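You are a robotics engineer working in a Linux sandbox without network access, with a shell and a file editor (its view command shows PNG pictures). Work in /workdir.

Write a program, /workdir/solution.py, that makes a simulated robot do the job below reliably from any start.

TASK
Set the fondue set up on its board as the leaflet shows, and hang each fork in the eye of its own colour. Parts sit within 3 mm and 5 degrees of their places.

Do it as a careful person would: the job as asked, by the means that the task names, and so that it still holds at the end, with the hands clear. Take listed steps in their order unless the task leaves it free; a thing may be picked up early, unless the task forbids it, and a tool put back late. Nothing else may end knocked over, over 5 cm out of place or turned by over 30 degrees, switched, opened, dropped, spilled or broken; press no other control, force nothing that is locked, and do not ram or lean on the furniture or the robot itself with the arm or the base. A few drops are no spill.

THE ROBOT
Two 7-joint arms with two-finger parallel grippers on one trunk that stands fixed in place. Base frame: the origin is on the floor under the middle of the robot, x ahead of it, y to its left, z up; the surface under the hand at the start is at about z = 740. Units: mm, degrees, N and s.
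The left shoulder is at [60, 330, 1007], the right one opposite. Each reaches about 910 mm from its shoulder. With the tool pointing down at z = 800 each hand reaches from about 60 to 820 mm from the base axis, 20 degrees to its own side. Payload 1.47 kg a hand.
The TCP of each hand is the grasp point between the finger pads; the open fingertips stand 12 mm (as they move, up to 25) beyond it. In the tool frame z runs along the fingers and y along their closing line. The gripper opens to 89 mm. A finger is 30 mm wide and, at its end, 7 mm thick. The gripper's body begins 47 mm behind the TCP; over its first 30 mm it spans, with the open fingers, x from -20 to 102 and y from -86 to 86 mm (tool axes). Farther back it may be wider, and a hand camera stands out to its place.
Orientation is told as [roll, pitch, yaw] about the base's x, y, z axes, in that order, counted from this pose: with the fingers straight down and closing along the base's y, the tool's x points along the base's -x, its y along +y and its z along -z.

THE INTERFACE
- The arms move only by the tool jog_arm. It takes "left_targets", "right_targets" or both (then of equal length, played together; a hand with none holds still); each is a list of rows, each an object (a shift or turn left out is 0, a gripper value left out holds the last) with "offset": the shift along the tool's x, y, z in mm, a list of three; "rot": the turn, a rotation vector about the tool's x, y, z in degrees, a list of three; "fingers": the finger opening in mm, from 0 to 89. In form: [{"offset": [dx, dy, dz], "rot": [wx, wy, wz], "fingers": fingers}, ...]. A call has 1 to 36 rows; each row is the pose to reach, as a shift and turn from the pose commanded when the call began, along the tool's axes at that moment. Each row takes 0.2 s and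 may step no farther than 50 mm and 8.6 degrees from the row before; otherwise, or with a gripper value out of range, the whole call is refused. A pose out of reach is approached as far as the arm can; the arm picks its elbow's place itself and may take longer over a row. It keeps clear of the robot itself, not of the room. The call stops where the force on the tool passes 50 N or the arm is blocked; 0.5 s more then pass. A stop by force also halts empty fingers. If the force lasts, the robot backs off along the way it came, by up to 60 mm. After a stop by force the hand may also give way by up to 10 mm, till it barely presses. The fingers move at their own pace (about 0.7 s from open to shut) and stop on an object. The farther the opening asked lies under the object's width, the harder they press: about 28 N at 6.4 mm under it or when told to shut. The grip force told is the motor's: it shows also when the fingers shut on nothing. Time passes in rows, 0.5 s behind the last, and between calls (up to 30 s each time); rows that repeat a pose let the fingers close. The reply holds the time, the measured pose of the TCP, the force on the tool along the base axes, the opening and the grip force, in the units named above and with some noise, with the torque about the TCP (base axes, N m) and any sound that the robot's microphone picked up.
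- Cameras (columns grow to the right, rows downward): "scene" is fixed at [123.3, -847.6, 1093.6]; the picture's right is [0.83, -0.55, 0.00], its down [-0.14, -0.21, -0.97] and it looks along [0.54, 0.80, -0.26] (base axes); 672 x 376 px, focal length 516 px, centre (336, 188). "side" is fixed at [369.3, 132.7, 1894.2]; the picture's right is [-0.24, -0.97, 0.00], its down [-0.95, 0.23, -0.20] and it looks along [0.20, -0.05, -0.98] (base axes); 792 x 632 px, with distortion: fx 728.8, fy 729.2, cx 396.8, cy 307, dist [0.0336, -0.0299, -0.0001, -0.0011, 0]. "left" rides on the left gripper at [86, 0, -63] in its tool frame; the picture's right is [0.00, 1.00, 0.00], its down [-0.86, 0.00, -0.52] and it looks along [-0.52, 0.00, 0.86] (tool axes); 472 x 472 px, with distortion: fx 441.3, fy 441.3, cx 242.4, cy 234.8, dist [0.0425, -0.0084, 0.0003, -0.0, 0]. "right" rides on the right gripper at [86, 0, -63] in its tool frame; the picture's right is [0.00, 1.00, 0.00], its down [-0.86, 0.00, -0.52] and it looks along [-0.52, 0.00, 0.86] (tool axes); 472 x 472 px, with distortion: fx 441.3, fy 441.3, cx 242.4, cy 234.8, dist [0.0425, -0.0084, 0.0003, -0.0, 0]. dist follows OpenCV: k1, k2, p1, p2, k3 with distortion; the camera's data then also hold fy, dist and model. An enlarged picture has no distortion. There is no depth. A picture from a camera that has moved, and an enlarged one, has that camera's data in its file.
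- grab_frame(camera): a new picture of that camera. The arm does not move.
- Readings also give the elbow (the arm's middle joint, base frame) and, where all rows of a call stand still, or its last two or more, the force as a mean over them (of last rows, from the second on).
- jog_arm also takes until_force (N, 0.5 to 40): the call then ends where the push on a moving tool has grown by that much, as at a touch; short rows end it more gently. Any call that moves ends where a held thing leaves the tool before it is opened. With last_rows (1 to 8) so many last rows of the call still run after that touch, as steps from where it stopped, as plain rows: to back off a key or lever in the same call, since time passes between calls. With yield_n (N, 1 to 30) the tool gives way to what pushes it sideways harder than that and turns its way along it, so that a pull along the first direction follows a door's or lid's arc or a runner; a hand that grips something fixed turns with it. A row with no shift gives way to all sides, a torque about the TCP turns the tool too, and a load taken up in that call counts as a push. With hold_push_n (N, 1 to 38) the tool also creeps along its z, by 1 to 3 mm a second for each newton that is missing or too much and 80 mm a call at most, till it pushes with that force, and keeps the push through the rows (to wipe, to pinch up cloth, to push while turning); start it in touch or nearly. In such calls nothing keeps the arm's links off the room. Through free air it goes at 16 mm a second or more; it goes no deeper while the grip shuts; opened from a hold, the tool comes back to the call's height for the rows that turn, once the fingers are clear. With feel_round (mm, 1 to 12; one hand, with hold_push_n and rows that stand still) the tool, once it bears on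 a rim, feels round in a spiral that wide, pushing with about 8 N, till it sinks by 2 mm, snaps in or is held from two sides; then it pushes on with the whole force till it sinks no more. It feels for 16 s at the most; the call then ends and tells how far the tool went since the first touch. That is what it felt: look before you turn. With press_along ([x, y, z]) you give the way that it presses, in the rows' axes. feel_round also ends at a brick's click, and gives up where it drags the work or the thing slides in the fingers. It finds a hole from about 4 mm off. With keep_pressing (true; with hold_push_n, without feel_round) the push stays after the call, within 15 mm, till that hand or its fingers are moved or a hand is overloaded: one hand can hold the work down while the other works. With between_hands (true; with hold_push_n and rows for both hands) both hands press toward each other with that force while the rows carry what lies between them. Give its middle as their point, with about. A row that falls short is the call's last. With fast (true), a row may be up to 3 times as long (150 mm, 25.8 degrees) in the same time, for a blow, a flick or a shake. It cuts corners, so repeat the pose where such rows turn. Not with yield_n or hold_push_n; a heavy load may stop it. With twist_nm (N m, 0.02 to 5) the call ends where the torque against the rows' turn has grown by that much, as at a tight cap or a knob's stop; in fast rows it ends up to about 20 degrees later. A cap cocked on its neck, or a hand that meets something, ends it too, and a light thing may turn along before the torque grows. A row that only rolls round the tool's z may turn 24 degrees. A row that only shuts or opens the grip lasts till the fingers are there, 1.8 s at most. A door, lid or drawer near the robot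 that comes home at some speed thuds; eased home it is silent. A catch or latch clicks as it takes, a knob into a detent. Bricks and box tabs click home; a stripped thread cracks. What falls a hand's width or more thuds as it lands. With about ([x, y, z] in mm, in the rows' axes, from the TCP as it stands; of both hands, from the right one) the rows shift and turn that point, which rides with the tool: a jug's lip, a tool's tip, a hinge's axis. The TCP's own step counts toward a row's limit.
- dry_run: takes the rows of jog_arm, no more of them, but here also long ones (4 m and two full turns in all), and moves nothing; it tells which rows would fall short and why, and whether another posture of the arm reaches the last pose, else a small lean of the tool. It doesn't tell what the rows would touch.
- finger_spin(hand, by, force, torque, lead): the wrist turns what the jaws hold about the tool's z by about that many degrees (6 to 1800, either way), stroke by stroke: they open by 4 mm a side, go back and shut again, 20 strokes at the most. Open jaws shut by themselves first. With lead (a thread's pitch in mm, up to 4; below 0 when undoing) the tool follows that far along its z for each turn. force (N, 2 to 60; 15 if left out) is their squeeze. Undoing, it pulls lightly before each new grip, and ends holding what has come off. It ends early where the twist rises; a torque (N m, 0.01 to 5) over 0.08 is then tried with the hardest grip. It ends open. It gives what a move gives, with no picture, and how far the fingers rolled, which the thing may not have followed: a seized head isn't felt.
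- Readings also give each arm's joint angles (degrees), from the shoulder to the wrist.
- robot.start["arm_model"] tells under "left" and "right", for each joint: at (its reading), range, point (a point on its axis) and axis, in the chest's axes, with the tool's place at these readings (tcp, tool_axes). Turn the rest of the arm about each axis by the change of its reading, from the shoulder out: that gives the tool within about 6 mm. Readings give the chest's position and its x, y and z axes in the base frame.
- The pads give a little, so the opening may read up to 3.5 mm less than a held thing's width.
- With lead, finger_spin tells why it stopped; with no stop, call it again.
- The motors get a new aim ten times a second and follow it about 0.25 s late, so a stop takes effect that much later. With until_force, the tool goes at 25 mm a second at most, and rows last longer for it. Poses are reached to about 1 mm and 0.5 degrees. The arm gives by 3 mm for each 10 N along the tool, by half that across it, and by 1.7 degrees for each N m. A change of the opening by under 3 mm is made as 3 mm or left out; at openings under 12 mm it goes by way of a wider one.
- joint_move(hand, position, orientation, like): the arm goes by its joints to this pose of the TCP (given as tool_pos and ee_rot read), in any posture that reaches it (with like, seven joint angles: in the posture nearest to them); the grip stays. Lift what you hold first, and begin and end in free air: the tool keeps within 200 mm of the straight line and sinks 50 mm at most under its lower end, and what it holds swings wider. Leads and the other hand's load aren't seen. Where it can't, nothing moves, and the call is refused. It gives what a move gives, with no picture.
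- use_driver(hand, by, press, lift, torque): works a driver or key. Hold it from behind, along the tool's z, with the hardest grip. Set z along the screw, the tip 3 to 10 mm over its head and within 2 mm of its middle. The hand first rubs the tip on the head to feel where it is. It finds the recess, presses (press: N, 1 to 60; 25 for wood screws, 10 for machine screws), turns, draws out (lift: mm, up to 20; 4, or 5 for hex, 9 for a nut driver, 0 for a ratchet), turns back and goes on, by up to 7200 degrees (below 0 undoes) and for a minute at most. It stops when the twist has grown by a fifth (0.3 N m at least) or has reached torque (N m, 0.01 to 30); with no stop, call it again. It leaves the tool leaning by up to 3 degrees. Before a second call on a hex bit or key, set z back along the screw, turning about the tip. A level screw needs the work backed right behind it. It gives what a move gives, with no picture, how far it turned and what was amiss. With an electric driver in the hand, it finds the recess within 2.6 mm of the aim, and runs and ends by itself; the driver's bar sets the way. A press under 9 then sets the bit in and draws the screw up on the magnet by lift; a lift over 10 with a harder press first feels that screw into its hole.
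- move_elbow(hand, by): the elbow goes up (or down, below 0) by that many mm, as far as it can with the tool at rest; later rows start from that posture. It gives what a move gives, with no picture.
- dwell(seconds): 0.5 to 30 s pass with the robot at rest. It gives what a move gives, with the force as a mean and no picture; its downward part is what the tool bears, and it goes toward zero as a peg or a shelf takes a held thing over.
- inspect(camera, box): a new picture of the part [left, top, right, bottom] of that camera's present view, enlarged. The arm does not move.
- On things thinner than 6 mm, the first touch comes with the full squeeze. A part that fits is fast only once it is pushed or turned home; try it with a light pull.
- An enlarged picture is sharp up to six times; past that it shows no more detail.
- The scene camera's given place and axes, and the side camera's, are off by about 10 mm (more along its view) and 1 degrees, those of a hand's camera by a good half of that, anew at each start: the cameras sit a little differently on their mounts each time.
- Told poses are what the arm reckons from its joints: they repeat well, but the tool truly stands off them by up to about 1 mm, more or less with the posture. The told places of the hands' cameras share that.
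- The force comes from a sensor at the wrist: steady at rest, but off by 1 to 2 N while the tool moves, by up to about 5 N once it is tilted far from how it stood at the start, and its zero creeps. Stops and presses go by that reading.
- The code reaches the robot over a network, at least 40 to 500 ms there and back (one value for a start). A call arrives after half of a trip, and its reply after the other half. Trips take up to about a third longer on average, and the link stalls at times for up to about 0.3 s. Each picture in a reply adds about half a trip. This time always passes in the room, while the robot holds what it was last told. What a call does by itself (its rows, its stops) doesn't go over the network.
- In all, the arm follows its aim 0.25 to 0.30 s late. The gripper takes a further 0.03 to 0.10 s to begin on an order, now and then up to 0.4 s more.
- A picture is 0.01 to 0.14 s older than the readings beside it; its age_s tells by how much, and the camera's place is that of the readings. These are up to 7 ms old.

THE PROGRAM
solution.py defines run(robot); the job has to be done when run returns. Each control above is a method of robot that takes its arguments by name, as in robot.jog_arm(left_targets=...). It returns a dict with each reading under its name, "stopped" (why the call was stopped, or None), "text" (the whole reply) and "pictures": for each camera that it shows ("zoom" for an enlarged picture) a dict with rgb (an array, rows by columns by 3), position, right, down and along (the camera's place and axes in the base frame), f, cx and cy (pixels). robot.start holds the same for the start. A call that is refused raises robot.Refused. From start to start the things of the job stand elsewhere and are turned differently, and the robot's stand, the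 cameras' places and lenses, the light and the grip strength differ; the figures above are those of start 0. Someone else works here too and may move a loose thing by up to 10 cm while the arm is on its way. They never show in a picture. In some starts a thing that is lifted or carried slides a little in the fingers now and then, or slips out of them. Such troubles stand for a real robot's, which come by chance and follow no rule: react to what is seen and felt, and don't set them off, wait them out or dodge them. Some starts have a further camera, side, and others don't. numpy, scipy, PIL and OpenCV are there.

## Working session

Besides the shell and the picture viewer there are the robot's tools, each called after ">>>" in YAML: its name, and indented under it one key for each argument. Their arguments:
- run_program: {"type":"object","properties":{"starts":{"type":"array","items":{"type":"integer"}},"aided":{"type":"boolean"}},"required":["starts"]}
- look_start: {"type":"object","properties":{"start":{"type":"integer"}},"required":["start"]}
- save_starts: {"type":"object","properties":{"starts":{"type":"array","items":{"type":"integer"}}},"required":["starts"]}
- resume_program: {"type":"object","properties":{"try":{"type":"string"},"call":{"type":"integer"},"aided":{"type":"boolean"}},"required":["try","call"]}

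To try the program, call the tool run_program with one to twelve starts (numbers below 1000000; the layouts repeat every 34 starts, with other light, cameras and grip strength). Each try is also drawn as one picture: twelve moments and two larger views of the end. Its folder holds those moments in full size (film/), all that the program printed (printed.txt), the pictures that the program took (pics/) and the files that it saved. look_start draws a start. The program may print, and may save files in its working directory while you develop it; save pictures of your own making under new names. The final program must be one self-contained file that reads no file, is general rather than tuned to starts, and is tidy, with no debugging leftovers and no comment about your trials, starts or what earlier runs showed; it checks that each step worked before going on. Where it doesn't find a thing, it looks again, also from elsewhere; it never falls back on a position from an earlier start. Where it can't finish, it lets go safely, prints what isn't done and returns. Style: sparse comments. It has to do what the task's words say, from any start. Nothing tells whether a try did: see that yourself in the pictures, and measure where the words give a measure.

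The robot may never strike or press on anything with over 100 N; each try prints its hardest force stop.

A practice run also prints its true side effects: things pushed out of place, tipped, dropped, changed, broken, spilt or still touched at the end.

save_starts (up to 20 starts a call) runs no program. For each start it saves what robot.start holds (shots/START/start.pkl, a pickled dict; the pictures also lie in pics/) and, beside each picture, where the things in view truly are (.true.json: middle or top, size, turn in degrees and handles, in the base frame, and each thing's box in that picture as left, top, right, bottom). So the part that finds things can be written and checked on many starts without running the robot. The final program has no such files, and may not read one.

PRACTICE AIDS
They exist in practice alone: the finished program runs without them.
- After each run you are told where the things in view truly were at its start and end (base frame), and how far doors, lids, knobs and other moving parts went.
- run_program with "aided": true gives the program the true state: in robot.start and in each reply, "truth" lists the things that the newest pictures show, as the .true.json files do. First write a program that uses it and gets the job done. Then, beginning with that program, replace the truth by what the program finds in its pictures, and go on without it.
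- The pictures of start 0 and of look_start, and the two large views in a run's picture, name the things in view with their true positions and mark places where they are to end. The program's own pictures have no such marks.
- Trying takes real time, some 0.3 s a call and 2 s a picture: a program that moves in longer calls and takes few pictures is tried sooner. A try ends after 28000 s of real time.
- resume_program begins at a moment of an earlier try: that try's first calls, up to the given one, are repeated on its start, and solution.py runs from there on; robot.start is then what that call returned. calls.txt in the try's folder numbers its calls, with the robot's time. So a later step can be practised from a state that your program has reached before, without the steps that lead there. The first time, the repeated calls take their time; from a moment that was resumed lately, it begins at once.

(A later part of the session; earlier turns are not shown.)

```bash
cd /workdir; cat src/d_shapes.py src/e_things.py
```

```text
# ---------------------------------------------------------------- the set

def spot(angle, radius, x=0.0):
    return x + radius * np.cos(np.radians(angle)), radius * np.sin(np.radians(angle))


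def discs(z, *radii, count=8, at=(0, 0)):
    return np.vstack([circle(radius, z, count, *at) for radius in radii])


def polygon(corners):
    return list(zip(corners, np.roll(corners, 1, 0)))


# The board's frame lies on the table under the fork tree; x points away from the stove, y to the back.
STOVE_X = -162.0
BOARD_TOP = 20.0
SOCKETS = [spot(angle, 62, STOVE_X) for angle in (90, 210, 330)]
EYES = {colour: spot(60 * i, 36) for i, colour in enumerate(("red", "yellow", "green", "blue", "white", "purple"))}
EYE_TOP = 145.0
LUGS = [spot(angle, 62) for angle in (90, 210, 330)]
RACK = 21.0  # the height of the forks' axes as they are laid out

BOARD = Shape(
    rims=[(34.3, 25, STOVE_X, 0), (30, 26, STOVE_X, 0)]
    + [(radius, 38, *at) for at in SOCKETS for radius in (11, 7.3)]
    + [(radius, EYE_TOP, *at) for at in EYES.values() for radius in (11.1, 5.2)],
    lines=polygon([(55, 85, 19), (55, -85, 19), (-255, -85, 19), (-255, 85, 19)]),
    tubes=[(0, 11, 20, 38, *at) for at in SOCKETS] + [(0, 11, 131, EYE_TOP, *at) for at in EYES.values()]
    + [(0, 26, 133, 143), (0, 6, 20, 133)],
    paint=[("dark", discs(EYE_TOP, 6, count=5))]
    + [(colour, discs(EYE_TOP, 8, count=5, at=at)) for colour, at in EYES.items()],
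    reach=60)
BOARD_EDGES = replace(BOARD, paint=[])
BOWL = Shape(
    rims=[(29, 26), (26, 26), (29, 1)], tubes=[(25, 29, 0, 26), (0, 29, 0, 3)], walls=[(29, 1, 25)],
    paint=[("not table", discs(24, 6, 24)), ("wood", discs(24, 8, 20)), ("table", discs(8, 38, count=12))])
TIN = Shape(
    rims=[(23.5, 32), (20.4, 32), (23.5, 1)], tubes=[(0, 23.5, 0, 32)], walls=[(23.5, 1, 31)],
    paint=[("not table", discs(31, 6, 18)), ("blue", discs(28, 4, 12)), ("table", discs(10, 34, count=12))])
COVER = Shape(
    rims=[(28, 14), (13.7, 14), (29, 0.2)], tubes=[(13, 28.6, 0, 14)], walls=[(29, 1, 13)],
    paint=[("not table", discs(14, 17, 26)), ("wood", discs(14, 16.5, 26)), ("not wood", discs(7, 4)),
           ("table", discs(5, 37, count=12))])
SNUFFER = Shape(
    rims=[(18.2, 9), (18.9, 6), (6.1, 24), (7.9, 22)], tubes=[(0, 18.7, 6, 8.8), (0, 7.8, 8, 22.3)],
    walls=[(7.9, 10, 22)],
    paint=[("dark", discs(20, 2, 6)), ("not table", discs(8, 14)), ("table", discs(3, 27, count=12))])
LEG = Shape(
    rims=[(2.5, 80), (4, 78.3), (4, 70), (5.8, 70), (5.9, 1.2)], tubes=[(0, 5.8, 0, 70), (0, 3.9, 70, 78.3)],
    walls=[(5.9, 3, 69), (4, 71, 78)], paint=[("dark", np.vstack([discs(z, 4.7) for z in (15, 40, 66)]))])
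LEG_LYING = replace(LEG, reach=60, paint=[
    ("dark", segment((0, 0, 30), (0, 0, 40), 3)), ("dark", segment((0, 0, 0), (0, 0, 68), 8)),
    ("not dark", np.vstack([segment((0, y, -10), (0, y, 80), 5) for y in (14, -14)] + [(0, 0, -9), (0, 0, 86)]))])
PIN = Shape(rims=[(2.5, 80)], walls=[(4, 71, 78)])
LEG_IN_BLOCK = Shape(
    rims=[(4, 78.3), (5.8, 70), (6.1, 20)], tubes=LEG.tubes, walls=[(5.9, 22, 69)],
    paint=[("dark", discs(45, 3)), ("dark", discs(27, 3)), ("not dark", discs(80, 1, count=4)),
           ("not dark", discs(45, 13, count=12)), ("pale", discs(21, 15, count=12))])
RING = Shape(
    rims=[(54, 8), (54, 0), (43.9, 8), (40.5, 4), (40.5, 0)]
    + [(radius, z, *at) for at in LUGS for radius in (11.5, 4.9) for z in (0, 8)],
    tubes=[(44, 53.8, 0, 8.4), (40.7, 53.8, -0.4, 4.2)] + [(5.1, 11.3, -0.4, 8.4, *at) for at in LUGS],
    paint=[("dark", discs(8, 48, count=16)), ("dark", np.vstack([discs(8, 8, count=5, at=at) for at in LUGS])),
           ("not dark", discs(6, 30, 64, count=12))],
    reach=62, period=120)
SLAT = Shape(paint=[(colour, np.vstack([segment((-34, y, 0), (34, y, 0), 8) for y in (side, -side)]))
                    for colour, side in (("pale", 13), ("not pale", 23))])
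POT = Shape(
    rims=[(66.1, 66), (62.3, 68.5), (60, 19)], tubes=[(0, 59.3, 21, 66), (0, 65, 62, 66)]
    + [(0, 9.4 + (x - 70) / 28, 49, 67, x, 0) for x in range(70, 120, 6)],
    lines=[((70, side * 9.5, 58), (124, side * 11.5, 58)) for side in (1, -1)],
    paint=[("not table", discs(66, 25, 56)), ("table", discs(40, 88, count=12)),
           ("red", np.vstack([segment((75, y, 62), (120, y, 62), 5) for y in (5, -5)]))],
    reach=100)
GUARD = Shape(
    rims=[(68.1, 11.2), (39.5, 26), (36, 26)], tubes=[(36.3, 39.3, 10, 26), (36.3, 67.8, 10, 12)],
    paint=[("not table", discs(12, 46, 62)), ("table", discs(2, 78, count=12)), ("not wood", discs(12, 54))])


def fork_shape(colour):
    """Origin in the middle of the handle, z towards the handle's end, the tines side by side along y."""
    def octagon(width, z):
        return circle(width / 2 / np.cos(np.pi / 8), z, 8)

    head = [(0, y, z) for y, z in ((3.3, -129), (3, -150))]
    return Shape(
        lines=polygon(octagon(11, 35)) + polygon(octagon(13, 34)) + polygon(octagon(13, -34))
        + list(zip(octagon(13, 34), octagon(13, -34))) + [head, np.multiply(head, (1, -1, 1))],
        tubes=[(0, 6.6, -34, 34.3)], walls=[(1.8, -124, -35)],
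        paint=[(colour, segment((0, 0, -7), (0, 0, 7), 3)), (colour, segment((0, 0, -34), (0, 0, 34), 6)),
               (f"not {colour}", np.vstack([segment((0, y, -36), (0, y, 36), 4) for y in (14, -14)]))],
        reach=70)


SHAFT = Shape(walls=[(1.8, -110, -37)])
TABLE_EDGE = Shape(paint=[(colour, segment((x, -500, 0), (x, 500, 0), 30))
                          for colour, x in (("table", 8), ("table", 25), ("not table", -8), ("not table", -25))])
LEAFLET_LEAN = np.tan(np.radians(30))
LEAFLET = Shape(paint=[
    ("table", segment((-14, -200, 0), (-14, 200, 0), 16)),
    ("paper", segment((5, -205, 7), (5, 205, 7), 16)),
    ("paper", np.vstack([segment((0, y, 0), (100 * LEAFLET_LEAN, y, 100), 5) for y in (204, -204)])),
    ("table", np.vstack([segment((-10, y, 0), (30, y, 0), 4) for y in (235, -235)]))])


# ---------------------------------------------------------------- grips and things

LYING = turn("y", -90)


def pinch(bearing, tilt, low, top, width):
    """A grip across a part's z axis; the pads bear on it between the heights low and top."""
    angle = np.radians(tilt)
    back = np.clip(0.4 * (top - low) / np.tan(max(angle, 0.01)), 7, 15 * np.cos(angle))
    return turn("z", bearing) @ shift(-back, 0, low) @ pointing(0, tilt) @ shift(15, 0, -fingertip(width))


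def round_grips(low, top, width, tilts):
    return [(0.35 * tilt, pinch(bearing, tilt, low, top, width)) for bearing in range(-180, 180, 15) for tilt in tilts]


def ring_grips():
    depths = [(0, -9, 0), (4, -9, 12), (9, -9, 24), (8, 0.8, 0)]
    return [(cost, turn("z", lug + angle) @ shift(46.2) @ pinch(bearing, tilt, low, 7, 15))
            for lug in (90, 210, 330) for angle in (45, 60, 75) for bearing in (90, -90) for cost, low, tilt in depths]


def pot_grips():
    return [(0.45 * abs(tilt - 12) + 0.03 * abs(angle - 180) + 8 * (-100 < wrap(angle) * np.sign(bearing) < 0),
             turn("z", angle) @ shift(63.5, 0, 68) @ turn("y", 10) @ pinch(bearing, tilt, -24 - tilt / 5, 0, 6))
            for angle in range(45, 316, 15) for bearing in (90, -90) for tilt in (0, 15, 30)]


def end_grips(height, depths, tilts):
    """Grips on a rod that lies with its x axis up; the camera looks along it, past its upper end."""
    return [(abs(tilt - tilts[0]) + 2 * (depths[0] - depth),
             shift(-depth, 0, height) @ pointing(180, tilt) @ shift(-15, 0, -fingertip(12)))
            for tilt in tilts for depth in depths]


def cross_grips(heights, depths):
    """Grips from above on a lying rod."""
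    return [(0.3 * tilt + 3 * i + 2 * (depths[0] - depth),
             shift(z=height) @ inverse(LYING) @ pinch(bearing, tilt, -depth, 6, 12))
            for i, height in enumerate(heights) for depth in depths for bearing in (0, 180) for tilt in (0, 15, 30, 45)]


def lengthwise_grips():
    """Grips on the two ends of a lying leg, for when it has rolled against something or out of easy reach."""
    rises = [(tilt, back, back * np.tan(np.radians(tilt))) for tilt in (0, 8, 14, 20, 28, 38, 50, 58)
             for back in range(0, 28, 3) if back < 30 * np.cos(np.radians(tilt)) - 1]
    return [(6 + 0.1 * tilt + 0.6 * rise ** 2 + 0.3 * abs(back - 15) * (tilt < 10) + 8 * (back == 0),
             shift(z=40) @ inverse(LYING) @ turn("z", side) @ shift(-back, 0, -5) @ pointing(0, tilt)
             @ shift(15, 0, -fingertip(80))) for side in (90, -90) for tilt, back, rise in rises if rise < 6.2]


@dataclass
class Rod:
    """What more there is to a long thing, which may lie and then has to be stood up."""

    middle: float  # of its thick part
    tail: Shape  # tells one end from the other
    end_grips: list  # in which it can be stood up
    level_grips: list  # families of grips in which it can be moved as it lies


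@dataclass(eq=False)
class Kind:
    shape: Shape
    radius: float
    extent: tuple  # along its z axis
    width: float  # between the pads
    opening: float
    engage: float  # how deep it goes into its place
    grips: list  # (cost, pose of the tool) while it stands
    rests: list  # (pose at x = y = 0, looks) for each way in which it may lie; the first is how it is laid out
    weight: float = 0.5
    period: float = 0.0  # the turn that brings it into the same place again; 0 if any will do
    rod: Rod = None

    @property
    def hangs(self):
        return self.extent[0] < 0

    @property
    def sweep(self):
        return 126 if self.shape is POT else self.radius

    @property
    def centre(self):
        return self.rod.middle if self.rod else 0.7 * self.extent[1]

    def lies(self, pose):
        return bool(self.rod) and lean_of(pose) > 40

    def unrolled(self, pose):
        return unrolled(pose) if lean_of(pose) > 8 and not self.period else pose

    def jaws(self, grip):
        """The width between the pads in this grip, and an opening that clears it."""
        return (self.extent[1], 89) if abs(grip[2, 1]) > 0.9 else (self.width, self.opening)

    def middle(self, pose):
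        return apply(pose, [(30 * (self.shape is POT), 0, self.centre)])[0]

    def viewpoint(self, pose, tool):
        view = viewpoint(self.middle(pose), tool, 200 + self.sweep * 0.8)
        return at_height(view, max(view[2, 3], TABLE + 170, tool[2, 3] + 60))

    def axis(self, pose, count):
        return apply(pose, np.outer(np.linspace(*self.extent, count), (0, 0, 1)))

    def prisms(self, pose, lower=0.0):
        a, b = self.axis(pose, 2)
        top = max(a[2], b[2]) + self.radius * np.sin(np.radians(lean_of(pose))) - lower
        prisms = [rod(a, b, self.radius, top)]
        if self.shape is POT:
            prisms.append(rod(*apply(pose, [(75, 0, 58), (115, 0, 58)]), 12, top + lower))
        return prisms


@dataclass(eq=False)
class Thing:
    name: str
    kind: Kind
    place: np.ndarray  # in the board's frame
    pose: np.ndarray = None  # while it is loose and in sight
    looks: Shape = None  # as it lies there
    sits: np.ndarray = None  # in the board's frame, once it is in place
    holder: list = field(default_factory=list)
    misses: list = field(default_factory=list)  # (hand, grip) of the tries that did not get hold of it
    placings: int = 0


def fondue_set(board):
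    """The things in the leaflet's order; of like things, the far ones come first."""
    def far_first(at):
        return -apply(board, [(*at, 0)])[0, :2] @ (1, 0.5)

    def stove(z, yaw=0):
        return standing(STOVE_X, 0, z, yaw)

    def rests(shape, height=0.0, pose=np.eye(4)):
        """On the table and on the board."""
        return [(shift(z=TABLE + height) @ pose, shape), (shift(z=TABLE + BOARD_TOP + height) @ pose, shape.bare)]

    def fork(shape):
        ends = end_grips(29.5, (10.8, 8, 5.3, 4), (60, 64, 56, 68, 52))
        grips = [(cost, turn("z", yaw) @ grip) for yaw in range(0, 360, 15) for cost, grip in ends[::4]]
        return Kind(shape, 6.5, (-150, 35), 12.5, 22, 115, grips,
                    [(shift(z=TABLE + RACK) @ LYING, shape)] + rests(shape, 6.5, LYING),
                    rod=Rod(0, SHAFT, ends, [cross_grips((-15, 5, 22), (8, 5.3, 4))]))

    bowl = Kind(BOWL, 29, (0, 26), 57, 74, 6, round_grips(9, 25, 58, (0, 12, 24, 36)), rests(BOWL))
    tin = Kind(TIN, 23.5, (0, 32), 46.5, 62, 23, round_grips(24.5, 31.5, 47, (0, 10, 20, 30)), rests(TIN))
    cover = Kind(COVER, 29, (0, 14), 57, 74, 10, round_grips(2.5, 13, 58, (0, 12, 24, 33)), rests(COVER))
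    snuffer = Kind(SNUFFER, 19, (0, 24), 15.5, 32, 6, round_grips(12, 23, 16, (0, 12, 24, 36, 46)), rests(SNUFFER))
    leg = Kind(LEG, 6, (0, 80), 11.5, 28, 18, round_grips(46, 70, 12, (12, 24, 36, 48, 57)),
               [(shift(z=TABLE + 5), LEG_IN_BLOCK)] + rests(LEG_LYING, 6, LYING @ shift(z=-35)) + rests(LEG),
               rod=Rod(35, PIN, end_grips(62, (4.8, 3.5), (52, 48, 56, 60, 44)),
                       [cross_grips((35, 20, 55), (4.8, 3.5)), lengthwise_grips()]))
    ring = Kind(RING, 74, (0, 8), 14.5, 27, 10, ring_grips(), rests(RING, 12)[:1] + rests(RING), 1, 120)
    pot = Kind(POT, 66, (0, 69), 7.5, 26, 10, pot_grips(), rests(POT), 4.5, 360)
    guard = Kind(GUARD, 68, (0, 26), 78, 89, 10, round_grips(13.5, 25, 79, (0, 10, 20, 30)), rests(GUARD), 1)
    forks = {colour: fork(fork_shape(colour)) for colour in EYES}
    return [Thing("burner bowl", bowl, stove(20)), Thing("fuel tin", tin, stove(24)),
            Thing("burner cover", cover, stove(46)), Thing("snuffer", snuffer, stove(54)),
            *[Thing(f"leg {i + 1}", leg, shift(*at, 20)) for i, at in enumerate(sorted(SOCKETS, key=far_first))],
            Thing("stove ring", ring, stove(90)), Thing("pot", pot, stove(90, -90)),
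            Thing("splash guard", guard, stove(149)),
            *[Thing(f"{colour} fork", forks[colour], shift(*EYES[colour], EYE_TOP + 35))
              for colour in sorted(EYES, key=lambda colour: far_first(EYES[colour]))]]
```

```bash
cd /workdir; sed -n 1,330p src/f_job.py
```

```text
# ---------------------------------------------------------------- the job

# Where a camera stands to look over the table: x, y to the hand's own side, tilt of the tool.
STATIONS = [(480, 440, 33), (600, 430, 48), (600, 100, 48), (480, 100, 33)]
MORE_STATIONS = [(420, 270, 28), (450, 600, 36), (600, 560, 52), (630, 270, 52), (540, 0, 36)]
UNSEEN_ROOM = [prism(shift(650), TABLE + 170, half=(500, 900))]
LOOK_BACK = 70.0


class Room:
    """What is known of the table, and the looking that keeps it true."""

    def __init__(self, robot):
        readings = dict(robot.start)
        self.hands = left, right = Hand(robot, readings, "left"), Hand(robot, readings, "right")
        left.other, right.other = right, left
        self.parked, self.things = set(), []
        self.board = self.leaflet = None
        self.surveyed = self.board_in_doubt = False

    def pose_of(self, thing):
        return thing.pose if thing.sits is None else self.board @ thing.sits

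    def fixtures(self):
        board, behind = self.board, self.leaflet @ shift(250)
        return [prism(board @ shift(-100), TABLE + BOARD_TOP, half=(155, 85)), prism(board, TABLE + EYE_TOP, 47),
                prism(behind, TABLE + 265, half=(250, 210), lean=LEAFLET_LEAN),
                *[prism(board @ shift(*at), TABLE + 38, 11) for at in SOCKETS]]

    def obstacles(self, but=None):
        if self.leaflet is None:
            return UNSEEN_ROOM
        obstacles = self.fixtures() + ([] if self.surveyed else [prism(shift(650), TABLE + 90, half=(500, 900))])
        for thing in self.things:
            obstacles += thing.holder
            if thing is not but and self.pose_of(thing) is not None:
                bears = thing.sits is not None and thing.kind.radius > 10
                obstacles += thing.kind.prisms(self.pose_of(thing), 10 if bears else 0)
        return obstacles

    def placed(self, board):
        return [(thing.kind.shape, board @ thing.sits) for thing in self.things if thing.sits is not None]

    def scene(self):
        """The edges of the board and of all that is in place on it."""
        scene = BOARD_EDGES
        for shape, pose in self.placed(np.eye(4)):
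            scene = scene.joined(shape, pose)
        return scene

    def go(self, plan, load=np.zeros((0, 4))):
        if plan is None:
            raise Setback("no arm gets there")
        self.park(plan.hand.other)
        self.parked.discard(plan.hand)
        plan.hand.travel(plan.posture, self.obstacles(), load)

    def park(self, hand):
        if hand not in self.parked:
            pose = shift(330, hand.side * 560, 1080) @ pointing(hand.side * 20, 10)
            plan = choose([(0, hand, None, [pose, pose])], [1], 89, self.obstacles())
            if plan is None:
                raise Setback(f"the {hand.name} hand has no place to wait")
            hand.travel(plan.posture, self.obstacles())
            self.parked.add(hand)

    def view_from(self, options):
        """A picture from the best of the options (cost, hand, pose)."""
        plan = choose([(cost, hand, pose, [pose, pose]) for cost, hand, pose in options], [1], 89, self.obstacles())
        self.go(plan)
        if plan.hand.opening < 80:
            plan.hand.fingers(89)
        plan.hand.move(plan.choice)
        return plan.hand.look()

    def view_of(self, target, distance, hands=None, bearing=0, tilt=33):
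        return self.view_from([
            (0.12 * abs(swing - bearing) + 0.35 * abs(lean - tilt) + 30 * (1 - near) + 4 * (hand in self.parked), hand,
             viewpoint(target, pointing(hand.bearing(frame(target)) + swing, lean), near * distance))
            for hand in hands or self.hands for swing in range(-75, 76, 15)
            for lean in (10, 22, 33, 45, 58) for near in (1, 0.85)])

    def station_views(self, stations):
        for hand in sorted(self.hands, key=lambda hand: hand in self.parked):
            for x, y, tilt in stations:
                poses = [shift(x - back, hand.side * y, 1180) @ pointing(0, tilt) @ frame(-CAMERA[:3, 3])
                         for back in (0, 30, 60)]
                yield self.view_from([(8 * i, hand, pose) for i, pose in enumerate(poses)])

    def survey(self):
        views = list(self.station_views(STATIONS))
        for hand in self.hands:
            own = [view for view in views if view.hand is hand]
            hand.balance = np.median([white_balance(view) for view in own], 0)
            hand.brink = best_painted(own, TABLE_EDGE, np.array([shift(x, 0, TABLE) for x in range(200, 480, 4)]))[0][0, 3]
        self.find_board(views)
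        self.find_leaflet(views)
        for hand in sorted(self.hands, key=lambda hand: hand in self.parked):
            self.calibrate(hand)
        self.find_leaflet(views)
        self.things = fondue_set(self.board)
        self.identify(views)
        if any(thing.pose is None for thing in self.things):
            self.identify(views + list(self.station_views(MORE_STATIONS)))
        self.surveyed = True

    def find_board(self, views):
        """Searches the views, and then from elsewhere."""
        further = ([view] for view in self.station_views(MORE_STATIONS[::-1] + STATIONS))
        for batch in itertools.chain([views], further):
            sightings = [seen for view in batch for seen in search(view, BOARD, shift(z=TABLE), 2)]
            best = max(sightings, key=lambda seen: seen.quality, default=None)
            if best and best.quality > 0.55:
                self.board = best.pose
                return
        raise Setback("the board is not to be seen")

    def board_view(self, hands=None, bearing=0, tilt=33):
        return self.view_of(apply(self.board, [(-85, 0, 80)])[0], 310, hands, bearing, tilt)

    def refind_board(self):
        self.find_board([self.board_view()])
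        views = [self.board_view(bearing=bearing) for bearing in (-45, 45)]
        board = self.follow_board(views[-1], 12).pose
        self.board = refine(views, BOARD, board, level(BOARD, 3, 1), board @ shift(-100), self.placed(board))
        self.board_in_doubt = False

    def find_leaflet(self, views):
        pose = shift(self.board[0, 3] + 180, self.board[1, 3], TABLE)
        for span, step in (((160, 330, 24), (10, 15, 4)), ((12, 20, 4), (2, 4, 1))):
            grid = itertools.product(*[np.arange(-s, s + 1, d) for s, d in zip(span, step)])
            sixes = np.array([(x, y, 0, 0, 0, yaw) for x, y, yaw in grid], float)
            pose, _ = best_painted(views, LEAFLET, swings(pose, pose, sixes))
        self.leaflet = pose

    def calibrate(self, hand):
        """Finds how the camera sits on this hand, from several views of the board."""
        for _ in range(4):
            views, poses = [], []
            for bearing, tilt in ((0, 33), (60, 33), (0, 58), (-60, 33), (0, 10)):
                view = self.board_view([hand], bearing, tilt)
                seen = track(view, BOARD, self.board, level(BOARD, 22, 4, 12), (10, 10, 10, 1, 1, 3))
                if seen.edges < 0.5:
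                    self.find_board([view])
                    break
                views.append(view)
                poses.append(seen.pose)
            else:
                board, correction, misfit = calibrate(views, BOARD, poses, self.board)
                if misfit < 1.3:
                    self.board, hand.mount = board, hand.mount @ correction
                    return
        raise Setback(f"the {hand.name} camera's views of the board disagree")

    def follow_board(self, view, span, others=()):
        seen = track(view, self.scene(), self.board, level(BOARD, span, span / 4), level(BOARD, span / 2, span / 8),
                     view.middle, others, 120)
        if seen.edges < 0.36:
            self.board_in_doubt = True
            raise Setback("the board has been moved")
        return seen

    def measure_board(self, view, others):
        """Where a picture shows the board. In the end only its own edges count, as the parts on it have play."""
        board = self.follow_board(view, 6, others).pose
        if offset(board @ inverse(self.board) @ view.middle, view.middle) > 3.5:
            self.board, self.board_in_doubt = board, True
        return refine([view], BOARD, board, level(BOARD, 1, 0.4), view.middle, others + self.placed(board))

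    def weighed(self, board, kind):
        """Between what was known of the board and what is seen now; a wide part hides much of it."""
        return between(self.board, board, [0.4 if kind.radius > 60 else 0.8])[0]

    def taken(self):
        return self.fixtures() + [prism for thing in self.things if self.pose_of(thing) is not None
                                  for prism in thing.kind.prisms(self.pose_of(thing))]

    def oriented(self, views, kind, pose, margin=0.0):
        """The pose; or, of a lying rod, the pose end for end if the pictures show it so."""
        if not kind.lies(pose):
            return pose
        pivot, ways = shift(z=kind.centre), []
        for swing in (0, 180):
            poses = np.array([pose @ pivot @ turn("x", swing + angle) @ inverse(pivot) for angle in range(-3, 4)])
            scores = sum(view.edge_score(poses, *view.facing(kind.rod.tail, poses[3], 2), 1.5) for view in views)
            overhangs = kind.axis(poses[3], 2)[:, 0].min() < self.hands[0].brink - 30
            ways.append((scores.max() - 0.5 * overhangs, poses[scores.argmax()]))
        return ways[1][1] if ways[1][0] > ways[0][0] + margin else pose

    def identify(self, views):
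        """Gives each thing that is not yet in sight the best free sighting of its kind, as it is laid out."""
        missing, found = [thing for thing in self.things if thing.pose is None], []
        for kind, view in itertools.product(dict.fromkeys(thing.kind for thing in missing), views):
            rest, looks = kind.rests[0]
            for seen in search(view, looks, rest, 5 if kind.shape is LEG else 2, self.taken()):
                pose = self.oriented(views, kind, seen.pose)
                found.append((agreement(views, looks, pose), kind, pose, looks))
        for score, kind, pose, looks in sorted(found, key=lambda entry: -entry[0]):
            thing = next((thing for thing in missing if thing.kind is kind and thing.pose is None), None)
            if thing and score > 0.6 and room_gaps(pose[None, :3, 3] + (0, 0, 5), 0, self.taken())[0] > 3:
                self.note(thing, pose, looks, views)

    def note(self, thing, pose, looks, views):
        """Records where a loose thing is, and what it rests on."""
        thing.pose, thing.looks = pose, looks
        if looks is LEG_IN_BLOCK:
            thing.holder = [prism(pose, TABLE + 25, 28)]
        elif thing.kind.hangs and not self.surveyed:
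            thing.holder = [rod(*apply(pose, [(0, 0, 30), (0, 0, -100)]), 22, TABLE + 6)]
        elif looks is RING and pose[2, 3] > TABLE + 6:
            slat, score = best_painted(views, SLAT, np.array([pose @ turn("z", yaw) for yaw in range(0, 180, 3)]))
            if score > 0.62:
                thing.holder = [prism(slat, TABLE + 12, half=(58, 19))]

    def rests(self, thing):
        return thing.kind.rests + [(shift(z=TABLE + thing.place[2, 3]), thing.kind.shape.bare)]

    def find(self, thing, hints):
        """Looks for a thing in its place, round the hints, and then all over the table."""
        kind, place, tried = thing.kind, self.board @ thing.place, []
        if any(offset(hint, place) < 110 for hint in hints) and self.examine(thing, place, kind.shape.bare):
            return
        near = (self.view_of((*hint[:2, 3], TABLE + 20), distance) for distance in (300, 420) for hint in hints)
        for view in itertools.chain(near, self.station_views(STATIONS + MORE_STATIONS)):
            sightings = [(seen, looks) for rest, looks in self.rests(thing)
                         for seen in search(view, looks, rest, 2, self.taken() + tried)]
            seen, looks = max(sightings, key=lambda entry: entry[0].quality, default=(None, None))
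            if seen and seen.quality > 0.55:
                if self.examine(thing, seen.pose, looks, [view]):
                    return
                tried.append(prism(frame(kind.middle(seen.pose)), seen.pose[2, 3] + 10, 15))
        raise Setback("it is not to be seen")

    def examine(self, thing, pose, looks, earlier=()):
        """Looks at a supposed pose from two sides; if the thing is thereabouts, records just where."""
        kind, board = thing.kind, self.board
        target, distance = kind.middle(pose), 230 + 0.5 * kind.sweep
        first = self.view_of(target, distance, None, -45, 58)
        views = [*earlier, first, self.view_of(target, distance, [first.hand], 45, 58)]
        if offset(pose, board @ thing.place) < 40:
            board = self.measure_board(views[-1], [(looks, pose)])
            others = [(looks, pose)] + self.placed(board)
            board = at_height(refine(views[-2:], BOARD, board, (3, 3, 3, 0, 0, 0.5), frame(target), others), TABLE)
        others, bare = [(self.scene(), board)], kind.shape.bare
        free = locate(views, looks, pose, kind.centre, 35 if earlier else 6, others)
        fits = [(1, *fit) for rough in (free, pose) for fit in self.at_rest(views, thing, rough, others)]
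        if self.borne(thing, free) and not any(alike(fit[1], free, kind.centre, 6, 2.5) for fit in fits):
            fits.append((0.8 if kind.rod else 0.9, free, bare))
        fits = [fit for fit in fits if agreement(views, bare, fit[1], others) > 0.6 and self.vacant(thing, fit[1])]
        if not fits:
            return False
        _, pose, looks = max(fits, key=lambda fit: fit[0] * sum(view.evidence(bare, fit[1], others) for view in views))
        pose = self.oriented(views, kind, kind.unrolled(pose))
        if not self.settle(thing, pose, board):
            self.note(thing, pose, looks, views)
        return True

    def at_rest(self, views, thing, rough, others):
        """(pose, looks) for each usual way of lying that is near the rough pose."""
        kind = thing.kind
        for rest, looks in self.rests(thing):
            pose = standing(*(rough @ shift(z=kind.centre))[:2, 3], 0, yaw_of(kind.unrolled(rough))) @ rest
            if alike(pose, rough, kind.centre, 6, 12):
                pose = track(views[-1], looks, pose, level(looks, 4, 2), level(looks, 2, 2), others=others).pose
                yield refine(views, looks, pose, level(looks, 2, 2), frame(kind.middle(pose)), others), looks

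    def borne(self, thing, pose):
        """Whether the thing could rest so: not in the table, and not in the air."""
        kind = thing.kind
        axis = kind.axis(pose, 12)
        heights = axis[:, 2] - (2 if kind.hangs else kind.radius) * np.sin(np.radians(lean_of(pose))) - TABLE
        propped = room_gaps(axis, kind.radius, self.obstacles(but=thing)).min() < 8
        return heights.min() > -4 and (propped or (heights.max() < 12 if kind.rod else heights.min() < 5))

    def vacant(self, thing, pose):
        """Whether no like thing is known to be there."""
        return not any(other is not thing and other.kind is thing.kind and self.pose_of(other) is not None
                       and length(thing.kind.middle(self.pose_of(other)) - thing.kind.middle(pose)) < 10
                       for other in self.things)

    def confirm(self, view, thing, span):
        """Measures a loose thing anew."""
        looks, others = thing.looks, [(self.scene(), self.board)]
        seen = track(view, looks, thing.pose, level(looks, span, span / 2), level(looks, 3, 2), others=others)
        if seen.edges < 0.4 or seen.paint < 0.5 or self.oriented([view], thing.kind, seen.pose, 0.15) is not seen.pose:
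            raise Setback("it is not as it was")
        self.note(thing, seen.pose, looks, [view])

    def verify(self, view, thing, pose):
        """Whether one picture leaves no doubt that the thing sits in its place, near this pose."""
        looks = thing.kind.shape.bare
        board = self.weighed(self.measure_board(view, [(looks, pose)]), thing.kind)
        others = [(self.scene(), board)]
        seen = track(view, looks, pose, level(looks, 3, 4), level(looks, 2, 2), others=others)
        free = track(view, looks, seen.pose, (8, 8, 6, 0, 0, 0), (4, 4, 4, 5, 5, 3), others=others)
        return seen.edges > max(0.5, free.edges - 0.06) and seen.paint > 0.45 and self.settle(thing, seen.pose, board)

    def settle(self, thing, pose, board):
        """Records that the thing sits in its place, if this pose is near enough to that."""
        distance, angle = apart(turned_like(board @ thing.place, pose, thing.kind.period), pose)
        if distance < 2.6 and angle < (2.5 if thing.placings < 3 else 4):
            thing.sits = inverse(board) @ pose
        return thing.sits is not None


def alike(a, b, centre, distance, angle):
    """Whether two poses have nearly the same axis, and the same point at this height on it."""
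    relative = inverse(a @ shift(z=centre)) @ b @ shift(z=centre)
    return length(relative[:3, 3]) < distance and lean_of(relative) < angle


def turned_like(place, pose, period):
    """The place, in that one of its equal turns that is nearest to the pose."""
    swing = yaw_of(pose) - yaw_of(place)
    return place @ turn("z", swing - wrap(swing, period) if period else swing)


def carry_way(start, goal, radius, obstacles, brink):
    """A point to go by, and the least height at which a disc passes over everything."""
    widened, ways = np.array(obstacles) + (0, 0, 0, 0, 0, radius, 0, 0), []
    for back in (0, 70, 140):
        via = (start + goal)[:3, 3] / 2
        via[0] = max(via[0] - back, brink + 100)
        line = np.vstack([segment(start[:3, 3], via, 12), segment(via, goal[:3, 3], 12)])
        heights = np.arange(start[2, 3] + 50, TABLE + 330, 10)
        gaps = [room_gaps(np.c_[line[:, :2], np.full(len(line), z)], 0, widened).min() for z in heights]
        height = next((z for z, gap in zip(heights, gaps) if gap > 25), heights[-1])
        ways.append((height + back / 3, via, height))
```

```bash
cd /workdir; sed -n 330,620p src/f_job.py
```

```text
        ways.append((height + back / 3, via, height))
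    return min(ways, key=lambda way: way[0])[1:]


class Job(Room):
    """Puts the things in their places."""

    def pick_keys(self, thing, grip):
        tool = thing.pose @ grip
        return [thing.kind.viewpoint(thing.pose, tool), tool @ shift(z=-LOOK_BACK), tool]

    def leave_keys(self, thing, goal, grip):
        tool = goal @ grip
        return [tool, tool @ shift(z=-45), thing.kind.viewpoint(goal, tool)]

    def usable(self, thing, grips):
        """(cost, hand, grip) for the grips that keep the fingers off the table; what has failed costs more."""
        tips = [(x, 0, fingertip(thing.kind.jaws(grips[0][1])[0])) for x in (15, -15)]
        clear = [(cost, grip) for cost, grip in grips if apply(thing.pose @ grip, tips)[:, 2].min() > TABLE + 0.6]
        return [(cost + 3 * (hand in self.parked)
                 + sum(5 + 15 * (failed is grip) for other, failed in thing.misses if other is hand), hand, grip)
                for hand in self.hands for cost, grip in clear]

    def plan_direct(self, thing):
        if thing.kind.lies(thing.pose):
            return self.plan_lift(thing)
        return self.plan_carry(thing, self.board @ thing.place, thing.kind.period, thing.kind.grips)

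    def plan_carry(self, thing, goal, period, grips):
        """One of the grips, and a way to the goal; this may be turned about the vertical by whole periods."""
        kind, start, obstacles = thing.kind, thing.pose, self.obstacles(but=thing)
        lies, hang = kind.lies(start), start[2, 3] - kind.axis(start, 2)[:, 2].min()
        sweep = max(map(abs, kind.extent)) if lies else kind.sweep
        via, height = carry_way(shift(z=-hang) @ start, goal, sweep, obstacles, self.hands[0].brink)
        height += hang
        top, options = max(height, goal[2, 3] + 90 + hang / 2), []

        def posed(at, z, spin):
            return frame((*at, z), (turn("z", yaw_of(start) + spin - yaw_of(goal)) @ goal)[:3, :3])

        for cost, hand, grip in self.usable(thing, grips):
            tool, natural = start @ grip, hand.bearing(goal) - hand.bearing(start)
            swing = abs(wrap(yaw_of(tool) + 180 - hand.bearing(tool)))
            if swing > 100 and lean_of(tool) < 165 and lean_of(start) < 5:
                continue
            first, pick = wrap(yaw_of(goal) - yaw_of(start), period) if period else natural, self.pick_keys(thing, grip)
            for spin in [first + n * (period or 30) for n in range(-2, 3) if abs(first + n * period) < 280]:
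                end = posed(goal[:2, 3], goal[2, 3], spin)
                way = [posed(start[:2, 3], height, 0), posed(via[:2], top, spin / 2), at_height(end, top)]
                keys = pick + [pose @ grip for pose in way] + self.leave_keys(thing, end, grip)
                options.append((cost + 0.04 * swing + 0.03 * abs(spin - natural), hand, (grip, way, end), keys))
        return choose(options, [2, 3, 2, 5, 5, 4, 2, 2], kind.jaws(grips[0][1])[1], obstacles)

    def plan_lift(self, thing):
        """A grip on a lying thing, for a hand that can also stand it in its place."""
        options = []
        for (cost, hand, grip), outwards in itertools.product(self.usable(thing, thing.kind.rod.end_grips), (0, -70, 90)):
            raised = shift(*spot(hand.bearing(thing.pose), outwards), 170) @ thing.pose
            way = [shift(z=50) @ thing.pose, raised]
            keys = self.pick_keys(thing, grip) + [pose @ grip for pose in way]
            risk = max(0, hand.brink + 90 - raised[0, 3]) / 5 + abs(outwards) / 40
            options.append((cost + risk, hand, (grip, way, None), keys))
        while options:
            plan = choose(options, [2, 3, 2, 4], thing.kind.opening, self.obstacles(but=thing))
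            if plan is None or self.plan_stand(plan.hand, thing, plan.choice[0]):
                return plan
            options = [option for option in options if option[1] is not plan.hand]
        return None

    def plan_stand(self, hand, thing, grip):
        """A side from which to bring the thing, upright, over its place."""
        place, obstacles, options = self.board @ thing.place, self.obstacles(but=thing), []
        for swing in range(-105, 106, 15):
            goal = standing(*place[:3, 3], hand.bearing(place) + swing + 180)
            above = shift(z=thing.kind.engage + 10) @ goal
            before = above @ shift(120, 0, 30)
            tips = segment(*[apply(pose, [(0, 0, thing.kind.extent[0])])[0] for pose in (before, above)], 20)
            if room_gaps(tips, 0, obstacles).min() > 8:
                keys = [before @ grip, above @ grip] + self.leave_keys(thing, goal, grip)
                options.append((0.1 * abs(swing), hand, None, keys))
        return choose(options, [3, 5, 2, 2], thing.kind.opening, obstacles)

    def plan_stopover(self, thing):
        """A way to a free spot from which the thing can be taken to its place."""
        kind, obstacles = thing.kind, self.obstacles(but=thing)
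        lies, goals = kind.lies(thing.pose), []
        for x, y in itertools.product(range(400, 700, 30), range(-540, 541, 30)):
            goal = shift(x, y, TABLE + kind.radius) @ LYING if lies else shift(x, y, TABLE)
            free = room_gaps(kind.axis(goal, 8) * (1, 1, 0), kind.sweep, obstacles).min()
            if free > (40 if lies else 25) and x > self.hands[0].brink + 100:
                goals.append((np.hypot(x - 530, abs(y) - 330) + 0.3 * offset(goal, thing.pose), goal))
        for _, goal in sorted(goals, key=lambda entry: entry[0])[:32:4]:
            plans = [self.plan_carry(thing, goal, 360 * lies, grips)
                     for grips in (kind.rod.level_grips if lies else [kind.grips])]
            plan = max(filter(None, plans), key=lambda plan: plan.score, default=None)
            if plan and self.plan_direct(replace(thing, pose=plan.choice[2], misses=[])):
                return plan
        raise Setback("no hand can take it to its place")

    def pick(self, plan, thing):
        """Takes the thing; gives its pose in the tool's frame."""
        hand, kind, grip, planned = plan.hand, thing.kind, plan.choice[0], thing.pose
        thing.misses.append((hand, grip))
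        self.go(plan)
        hand.width, opening = kind.jaws(grip)
        hand.fingers(opening)
        for step, span in enumerate((12, 5)):
            hand.move(self.pick_keys(thing, grip)[step])
            self.confirm(hand.look(), thing, span)
        if offset(thing.pose, planned) > 9:
            raise Setback("it has been moved")
        tool = thing.pose @ grip
        hand.move(tool @ shift(z=-42))
        if hand.feel(tool, 5, 4) and apart(hand.pose, tool)[0] > 6:
            raise Setback(f"the fingers met something {apart(hand.pose, tool)[0]:.0f} mm short of it")
        hand.fingers(0)
        if not hand.holds:
            raise Setback(f"the fingers closed to {hand.gap:.0f} mm")
        thing.misses.pop()
        held = inverse(hand.pose) @ thing.pose
        return shift(y=inverse(grip)[1, 3] - held[1, 3]) @ held

    def measure_held(self, view, kind, held, guess=None):
        """The pose in the tool's frame of the thing that is held; it may have slid between the pads."""
        shape, pads = kind.shape.bare, view.tool @ shift(z=16)
        span, spread = (2, 1.5, 2, 0, 0, 0), np.array([1, 1, 1, 0.4, 1.2, 0.4])
        if kind.period:  # pinched at its rim, it droops and swings
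            span, spread = (0, 0, 2, 4, 0, 6), np.array([0.5, 1, 1, 2.5, 1.2, 3])
        firm = track(view, shape, view.tool @ held, span, spread, pads, lever=50).pose
        slid, span = (firm, (13, 0, 13, 0, 14, 0)) if guess is None else (view.tool @ guess, (1.5, 1, 1.5, 0, 0, 0))
        spread = np.maximum(spread, (3, 0, 3, 0, 3, 0))
        slid = track(view, shape, slid, span, spread, pads, lever=50).pose
        if kind.rod:  # its near end fills the view, but only the far end shows how it leans
            end = frame(kind.axis(slid, 2)[1], view.tool[:3, :3])
            leans = swings(end, slid, np.outer(np.arange(-18, 18, 0.5), (0, 0, 0, 0, 1, 0)))
            slid = refine([view], shape, max(leans, key=lambda pose: view.evidence(shape, pose)), spread, end)
        doubt = 0.07 * len(view.outline(shape, firm)[0])
        return inverse(view.tool) @ (slid if view.evidence(shape, slid) > view.evidence(shape, firm) + doubt else firm)

    def sight(self, hand, thing, held, board=None):
        """Measures the held thing and the board with one look."""
        kind, view = thing.kind, hand.look()
        close, seen = view, self.measure_held(view, kind, held)
        if kind.hangs:
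            ends = view.project(kind.axis(view.tool @ seen, 2))
            half = np.ptp(ends, axis=0).max() / 2 + 44
            middle = np.clip(ends.mean(0) - (0, 8), half, view.size - half)
            close = hand.look(np.r_[middle - half, middle + half].astype(int).tolist())
            seen = self.measure_held(close, kind, held, seen)
        others = [(kind.shape, view.tool @ seen)]
        if board is None:
            return seen, self.measure_board(view, others)
        span, spread = level(BOARD, 2 * kind.hangs, 0), level(BOARD, 0.5, 0.1)
        return seen, track(close, BOARD_EDGES, board, span, spread, close.middle, others + self.placed(board)).pose

    def lower(self, hand, kind, tool):
        """Goes down until the thing bears, and past a catch; gives how far above the tool's pose it ends."""
        for force in (kind.weight + 3, kind.weight + 8):
            stages = [(kind.engage - 25, 1.5), (8, 5)] * (kind.engage > 40) + [(-5 - force, 1.5)]
            if not any(hand.feel(shift(z=height) @ tool, force, pace)
                       for height, pace in stages if tool[2, 3] + height < hand.aim[2, 3]):
                self.board_in_doubt = True
                raise Setback("nothing bears it in its place")
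            if not hand.holds:
                raise Setback("it slipped out")
            high = hand.pose[2, 3] - tool[2, 3]
            if not 2.2 < high < min(kind.engage + 1, 100):
                break
        return high

    def deliver(self, hand, thing, held):
        """Brings the held thing from above its place into it; gives its pose."""
        kind = thing.kind
        snug = min(max(kind.engage / 2, kind.engage - 7), 15)
        held, board = self.sight(hand, thing, held)
        for attempt in range(3):
            for again in (True, False):
                goal = turned_like(self.weighed(board, kind) @ thing.place, hand.pose @ held, kind.period)
                hand.move(shift(z=kind.engage + 10) @ goal @ inverse(held), pace=25)
                if again:
                    held, board = self.sight(hand, thing, held, board)
                    hand.aim = hand.pose
            miss = goal @ shift(*spot(120 * attempt, min(attempt, 1)))
            if self.lower(hand, kind, miss @ inverse(held)) <= snug:
                return goal
            hand.move(at_height(hand.aim, (goal @ inverse(held))[2, 3] + kind.engage + 10), pace=15)
        self.board_in_doubt = True
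        raise Setback("it does not go in")

    def let_go(self, hand, thing, pose):
        grip = inverse(pose) @ hand.aim
        hand.fingers(min(hand.width + 11, thing.kind.jaws(grip)[1]))
        hand.move(*self.leave_keys(thing, pose, grip)[1:])

    def transfer(self, thing):
        """One try at bringing a loose thing into its place, or to a spot from which that can be done."""
        kind, planned, direct = thing.kind, thing.pose, self.plan_direct(thing)
        plan = direct or self.plan_stopover(thing)
        hand, (grip, way, end) = plan.hand, plan.choice
        held = self.pick(plan, thing)
        origin, thing.pose, lifted = thing.pose, None, None
        way = [origin @ inverse(planned) @ way[0]] + way[1:]
        load = np.c_[kind.axis(held, 7), np.full(7, 14)]
        try:
            hand.move(*[pose @ inverse(held) for pose in way], pace=25)
            if not direct:
                return self.set_down(hand, thing, end, held)
            if kind.lies(origin):
                lifted = Plan(hand, None, hand.posture)
                self.go(self.plan_stand(hand, thing, grip), load)
            goal = self.deliver(hand, thing, held)
        except Setback:
            if hand.holds:
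                clear = max(way[-1][2, 3], TABLE + thing.place[2, 3] + kind.engage + 30) - (hand.aim @ held)[2, 3]
                hand.move(shift(z=max(0, clear)) @ hand.aim, pace=25)
                if lifted:
                    self.go(lifted, load)
                hand.move(*[pose @ inverse(held) for pose in way[-2::-1]], pace=25)
                self.set_down(hand, thing, origin, held)
            raise
        self.let_go(hand, thing, goal)
        thing.placings += 1
        sure = kind.shape is not POT and self.verify(hand.look(), thing, goal)
        if not sure and not self.examine(thing, goal, kind.shape.bare):
            raise Setback("it is not in its place")

    def set_down(self, hand, thing, pose, held):
        tool = pose @ inverse(held)
        hand.move(shift(z=35) @ tool, pace=25)
        hand.feel(shift(z=-8 - thing.kind.weight) @ tool, thing.kind.weight + 3)
        self.let_go(hand, thing, pose)
        thing.pose = pose

    def withdraw(self, hand):
        """Puts down whatever the fingers are shut on, and rises into free air."""
        if hand.opening == 0:
            if hand.gap > 3:
                hand.feel(at_height(hand.aim, TABLE + 25), 6, 5)
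            hand.fingers(hand.gap + 11)
        for back in (0, 50):
            with suppress(Setback):
                pose = hand.aim @ shift(z=-back)
                return hand.move(pose, at_height(pose, max(pose[2, 3], TABLE + 250)), pace=25)

    def fit(self, thing):
        """Brings the thing into its place, with several tries; gives what is amiss, or None."""
        hints, trouble = [], None
        for _ in range(9):
            try:
                if self.board_in_doubt:
                    self.refind_board()
                if self.pose_of(thing) is None:
                    self.find(thing, hints)
                if thing.sits is None:
                    hints, trouble = [thing.pose], "it sits badly"
                    self.transfer(thing)
                if thing.sits is not None:
                    return None
            except Setback as setback:
                trouble, thing.pose = setback, None
                for hand in set(self.hands) - self.parked:
                    hints = [hand.pose] + hints[-1:]
                    self.withdraw(hand)
        return trouble

    def work(self):
        self.survey()
        for thing in self.things:
            trouble = self.fit(thing)
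            if trouble:
                print(f"The {thing.name} is not in place: {trouble}")
                if not thing.kind.hangs:
                    return


def run(robot):
    job = Job(robot)
    try:
        job.work()
    except Setback as setback:
        print("Stopped:", setback)
    for hand in sorted(job.hands, key=lambda hand: hand in job.parked):
        with suppress(Setback):
            job.park(hand)
    undone = [thing.name for thing in job.things if thing.sits is None] if job.things else ["everything"]
    print("Not done: " + ", ".join(undone) if undone else "The fondue set is up.")
```

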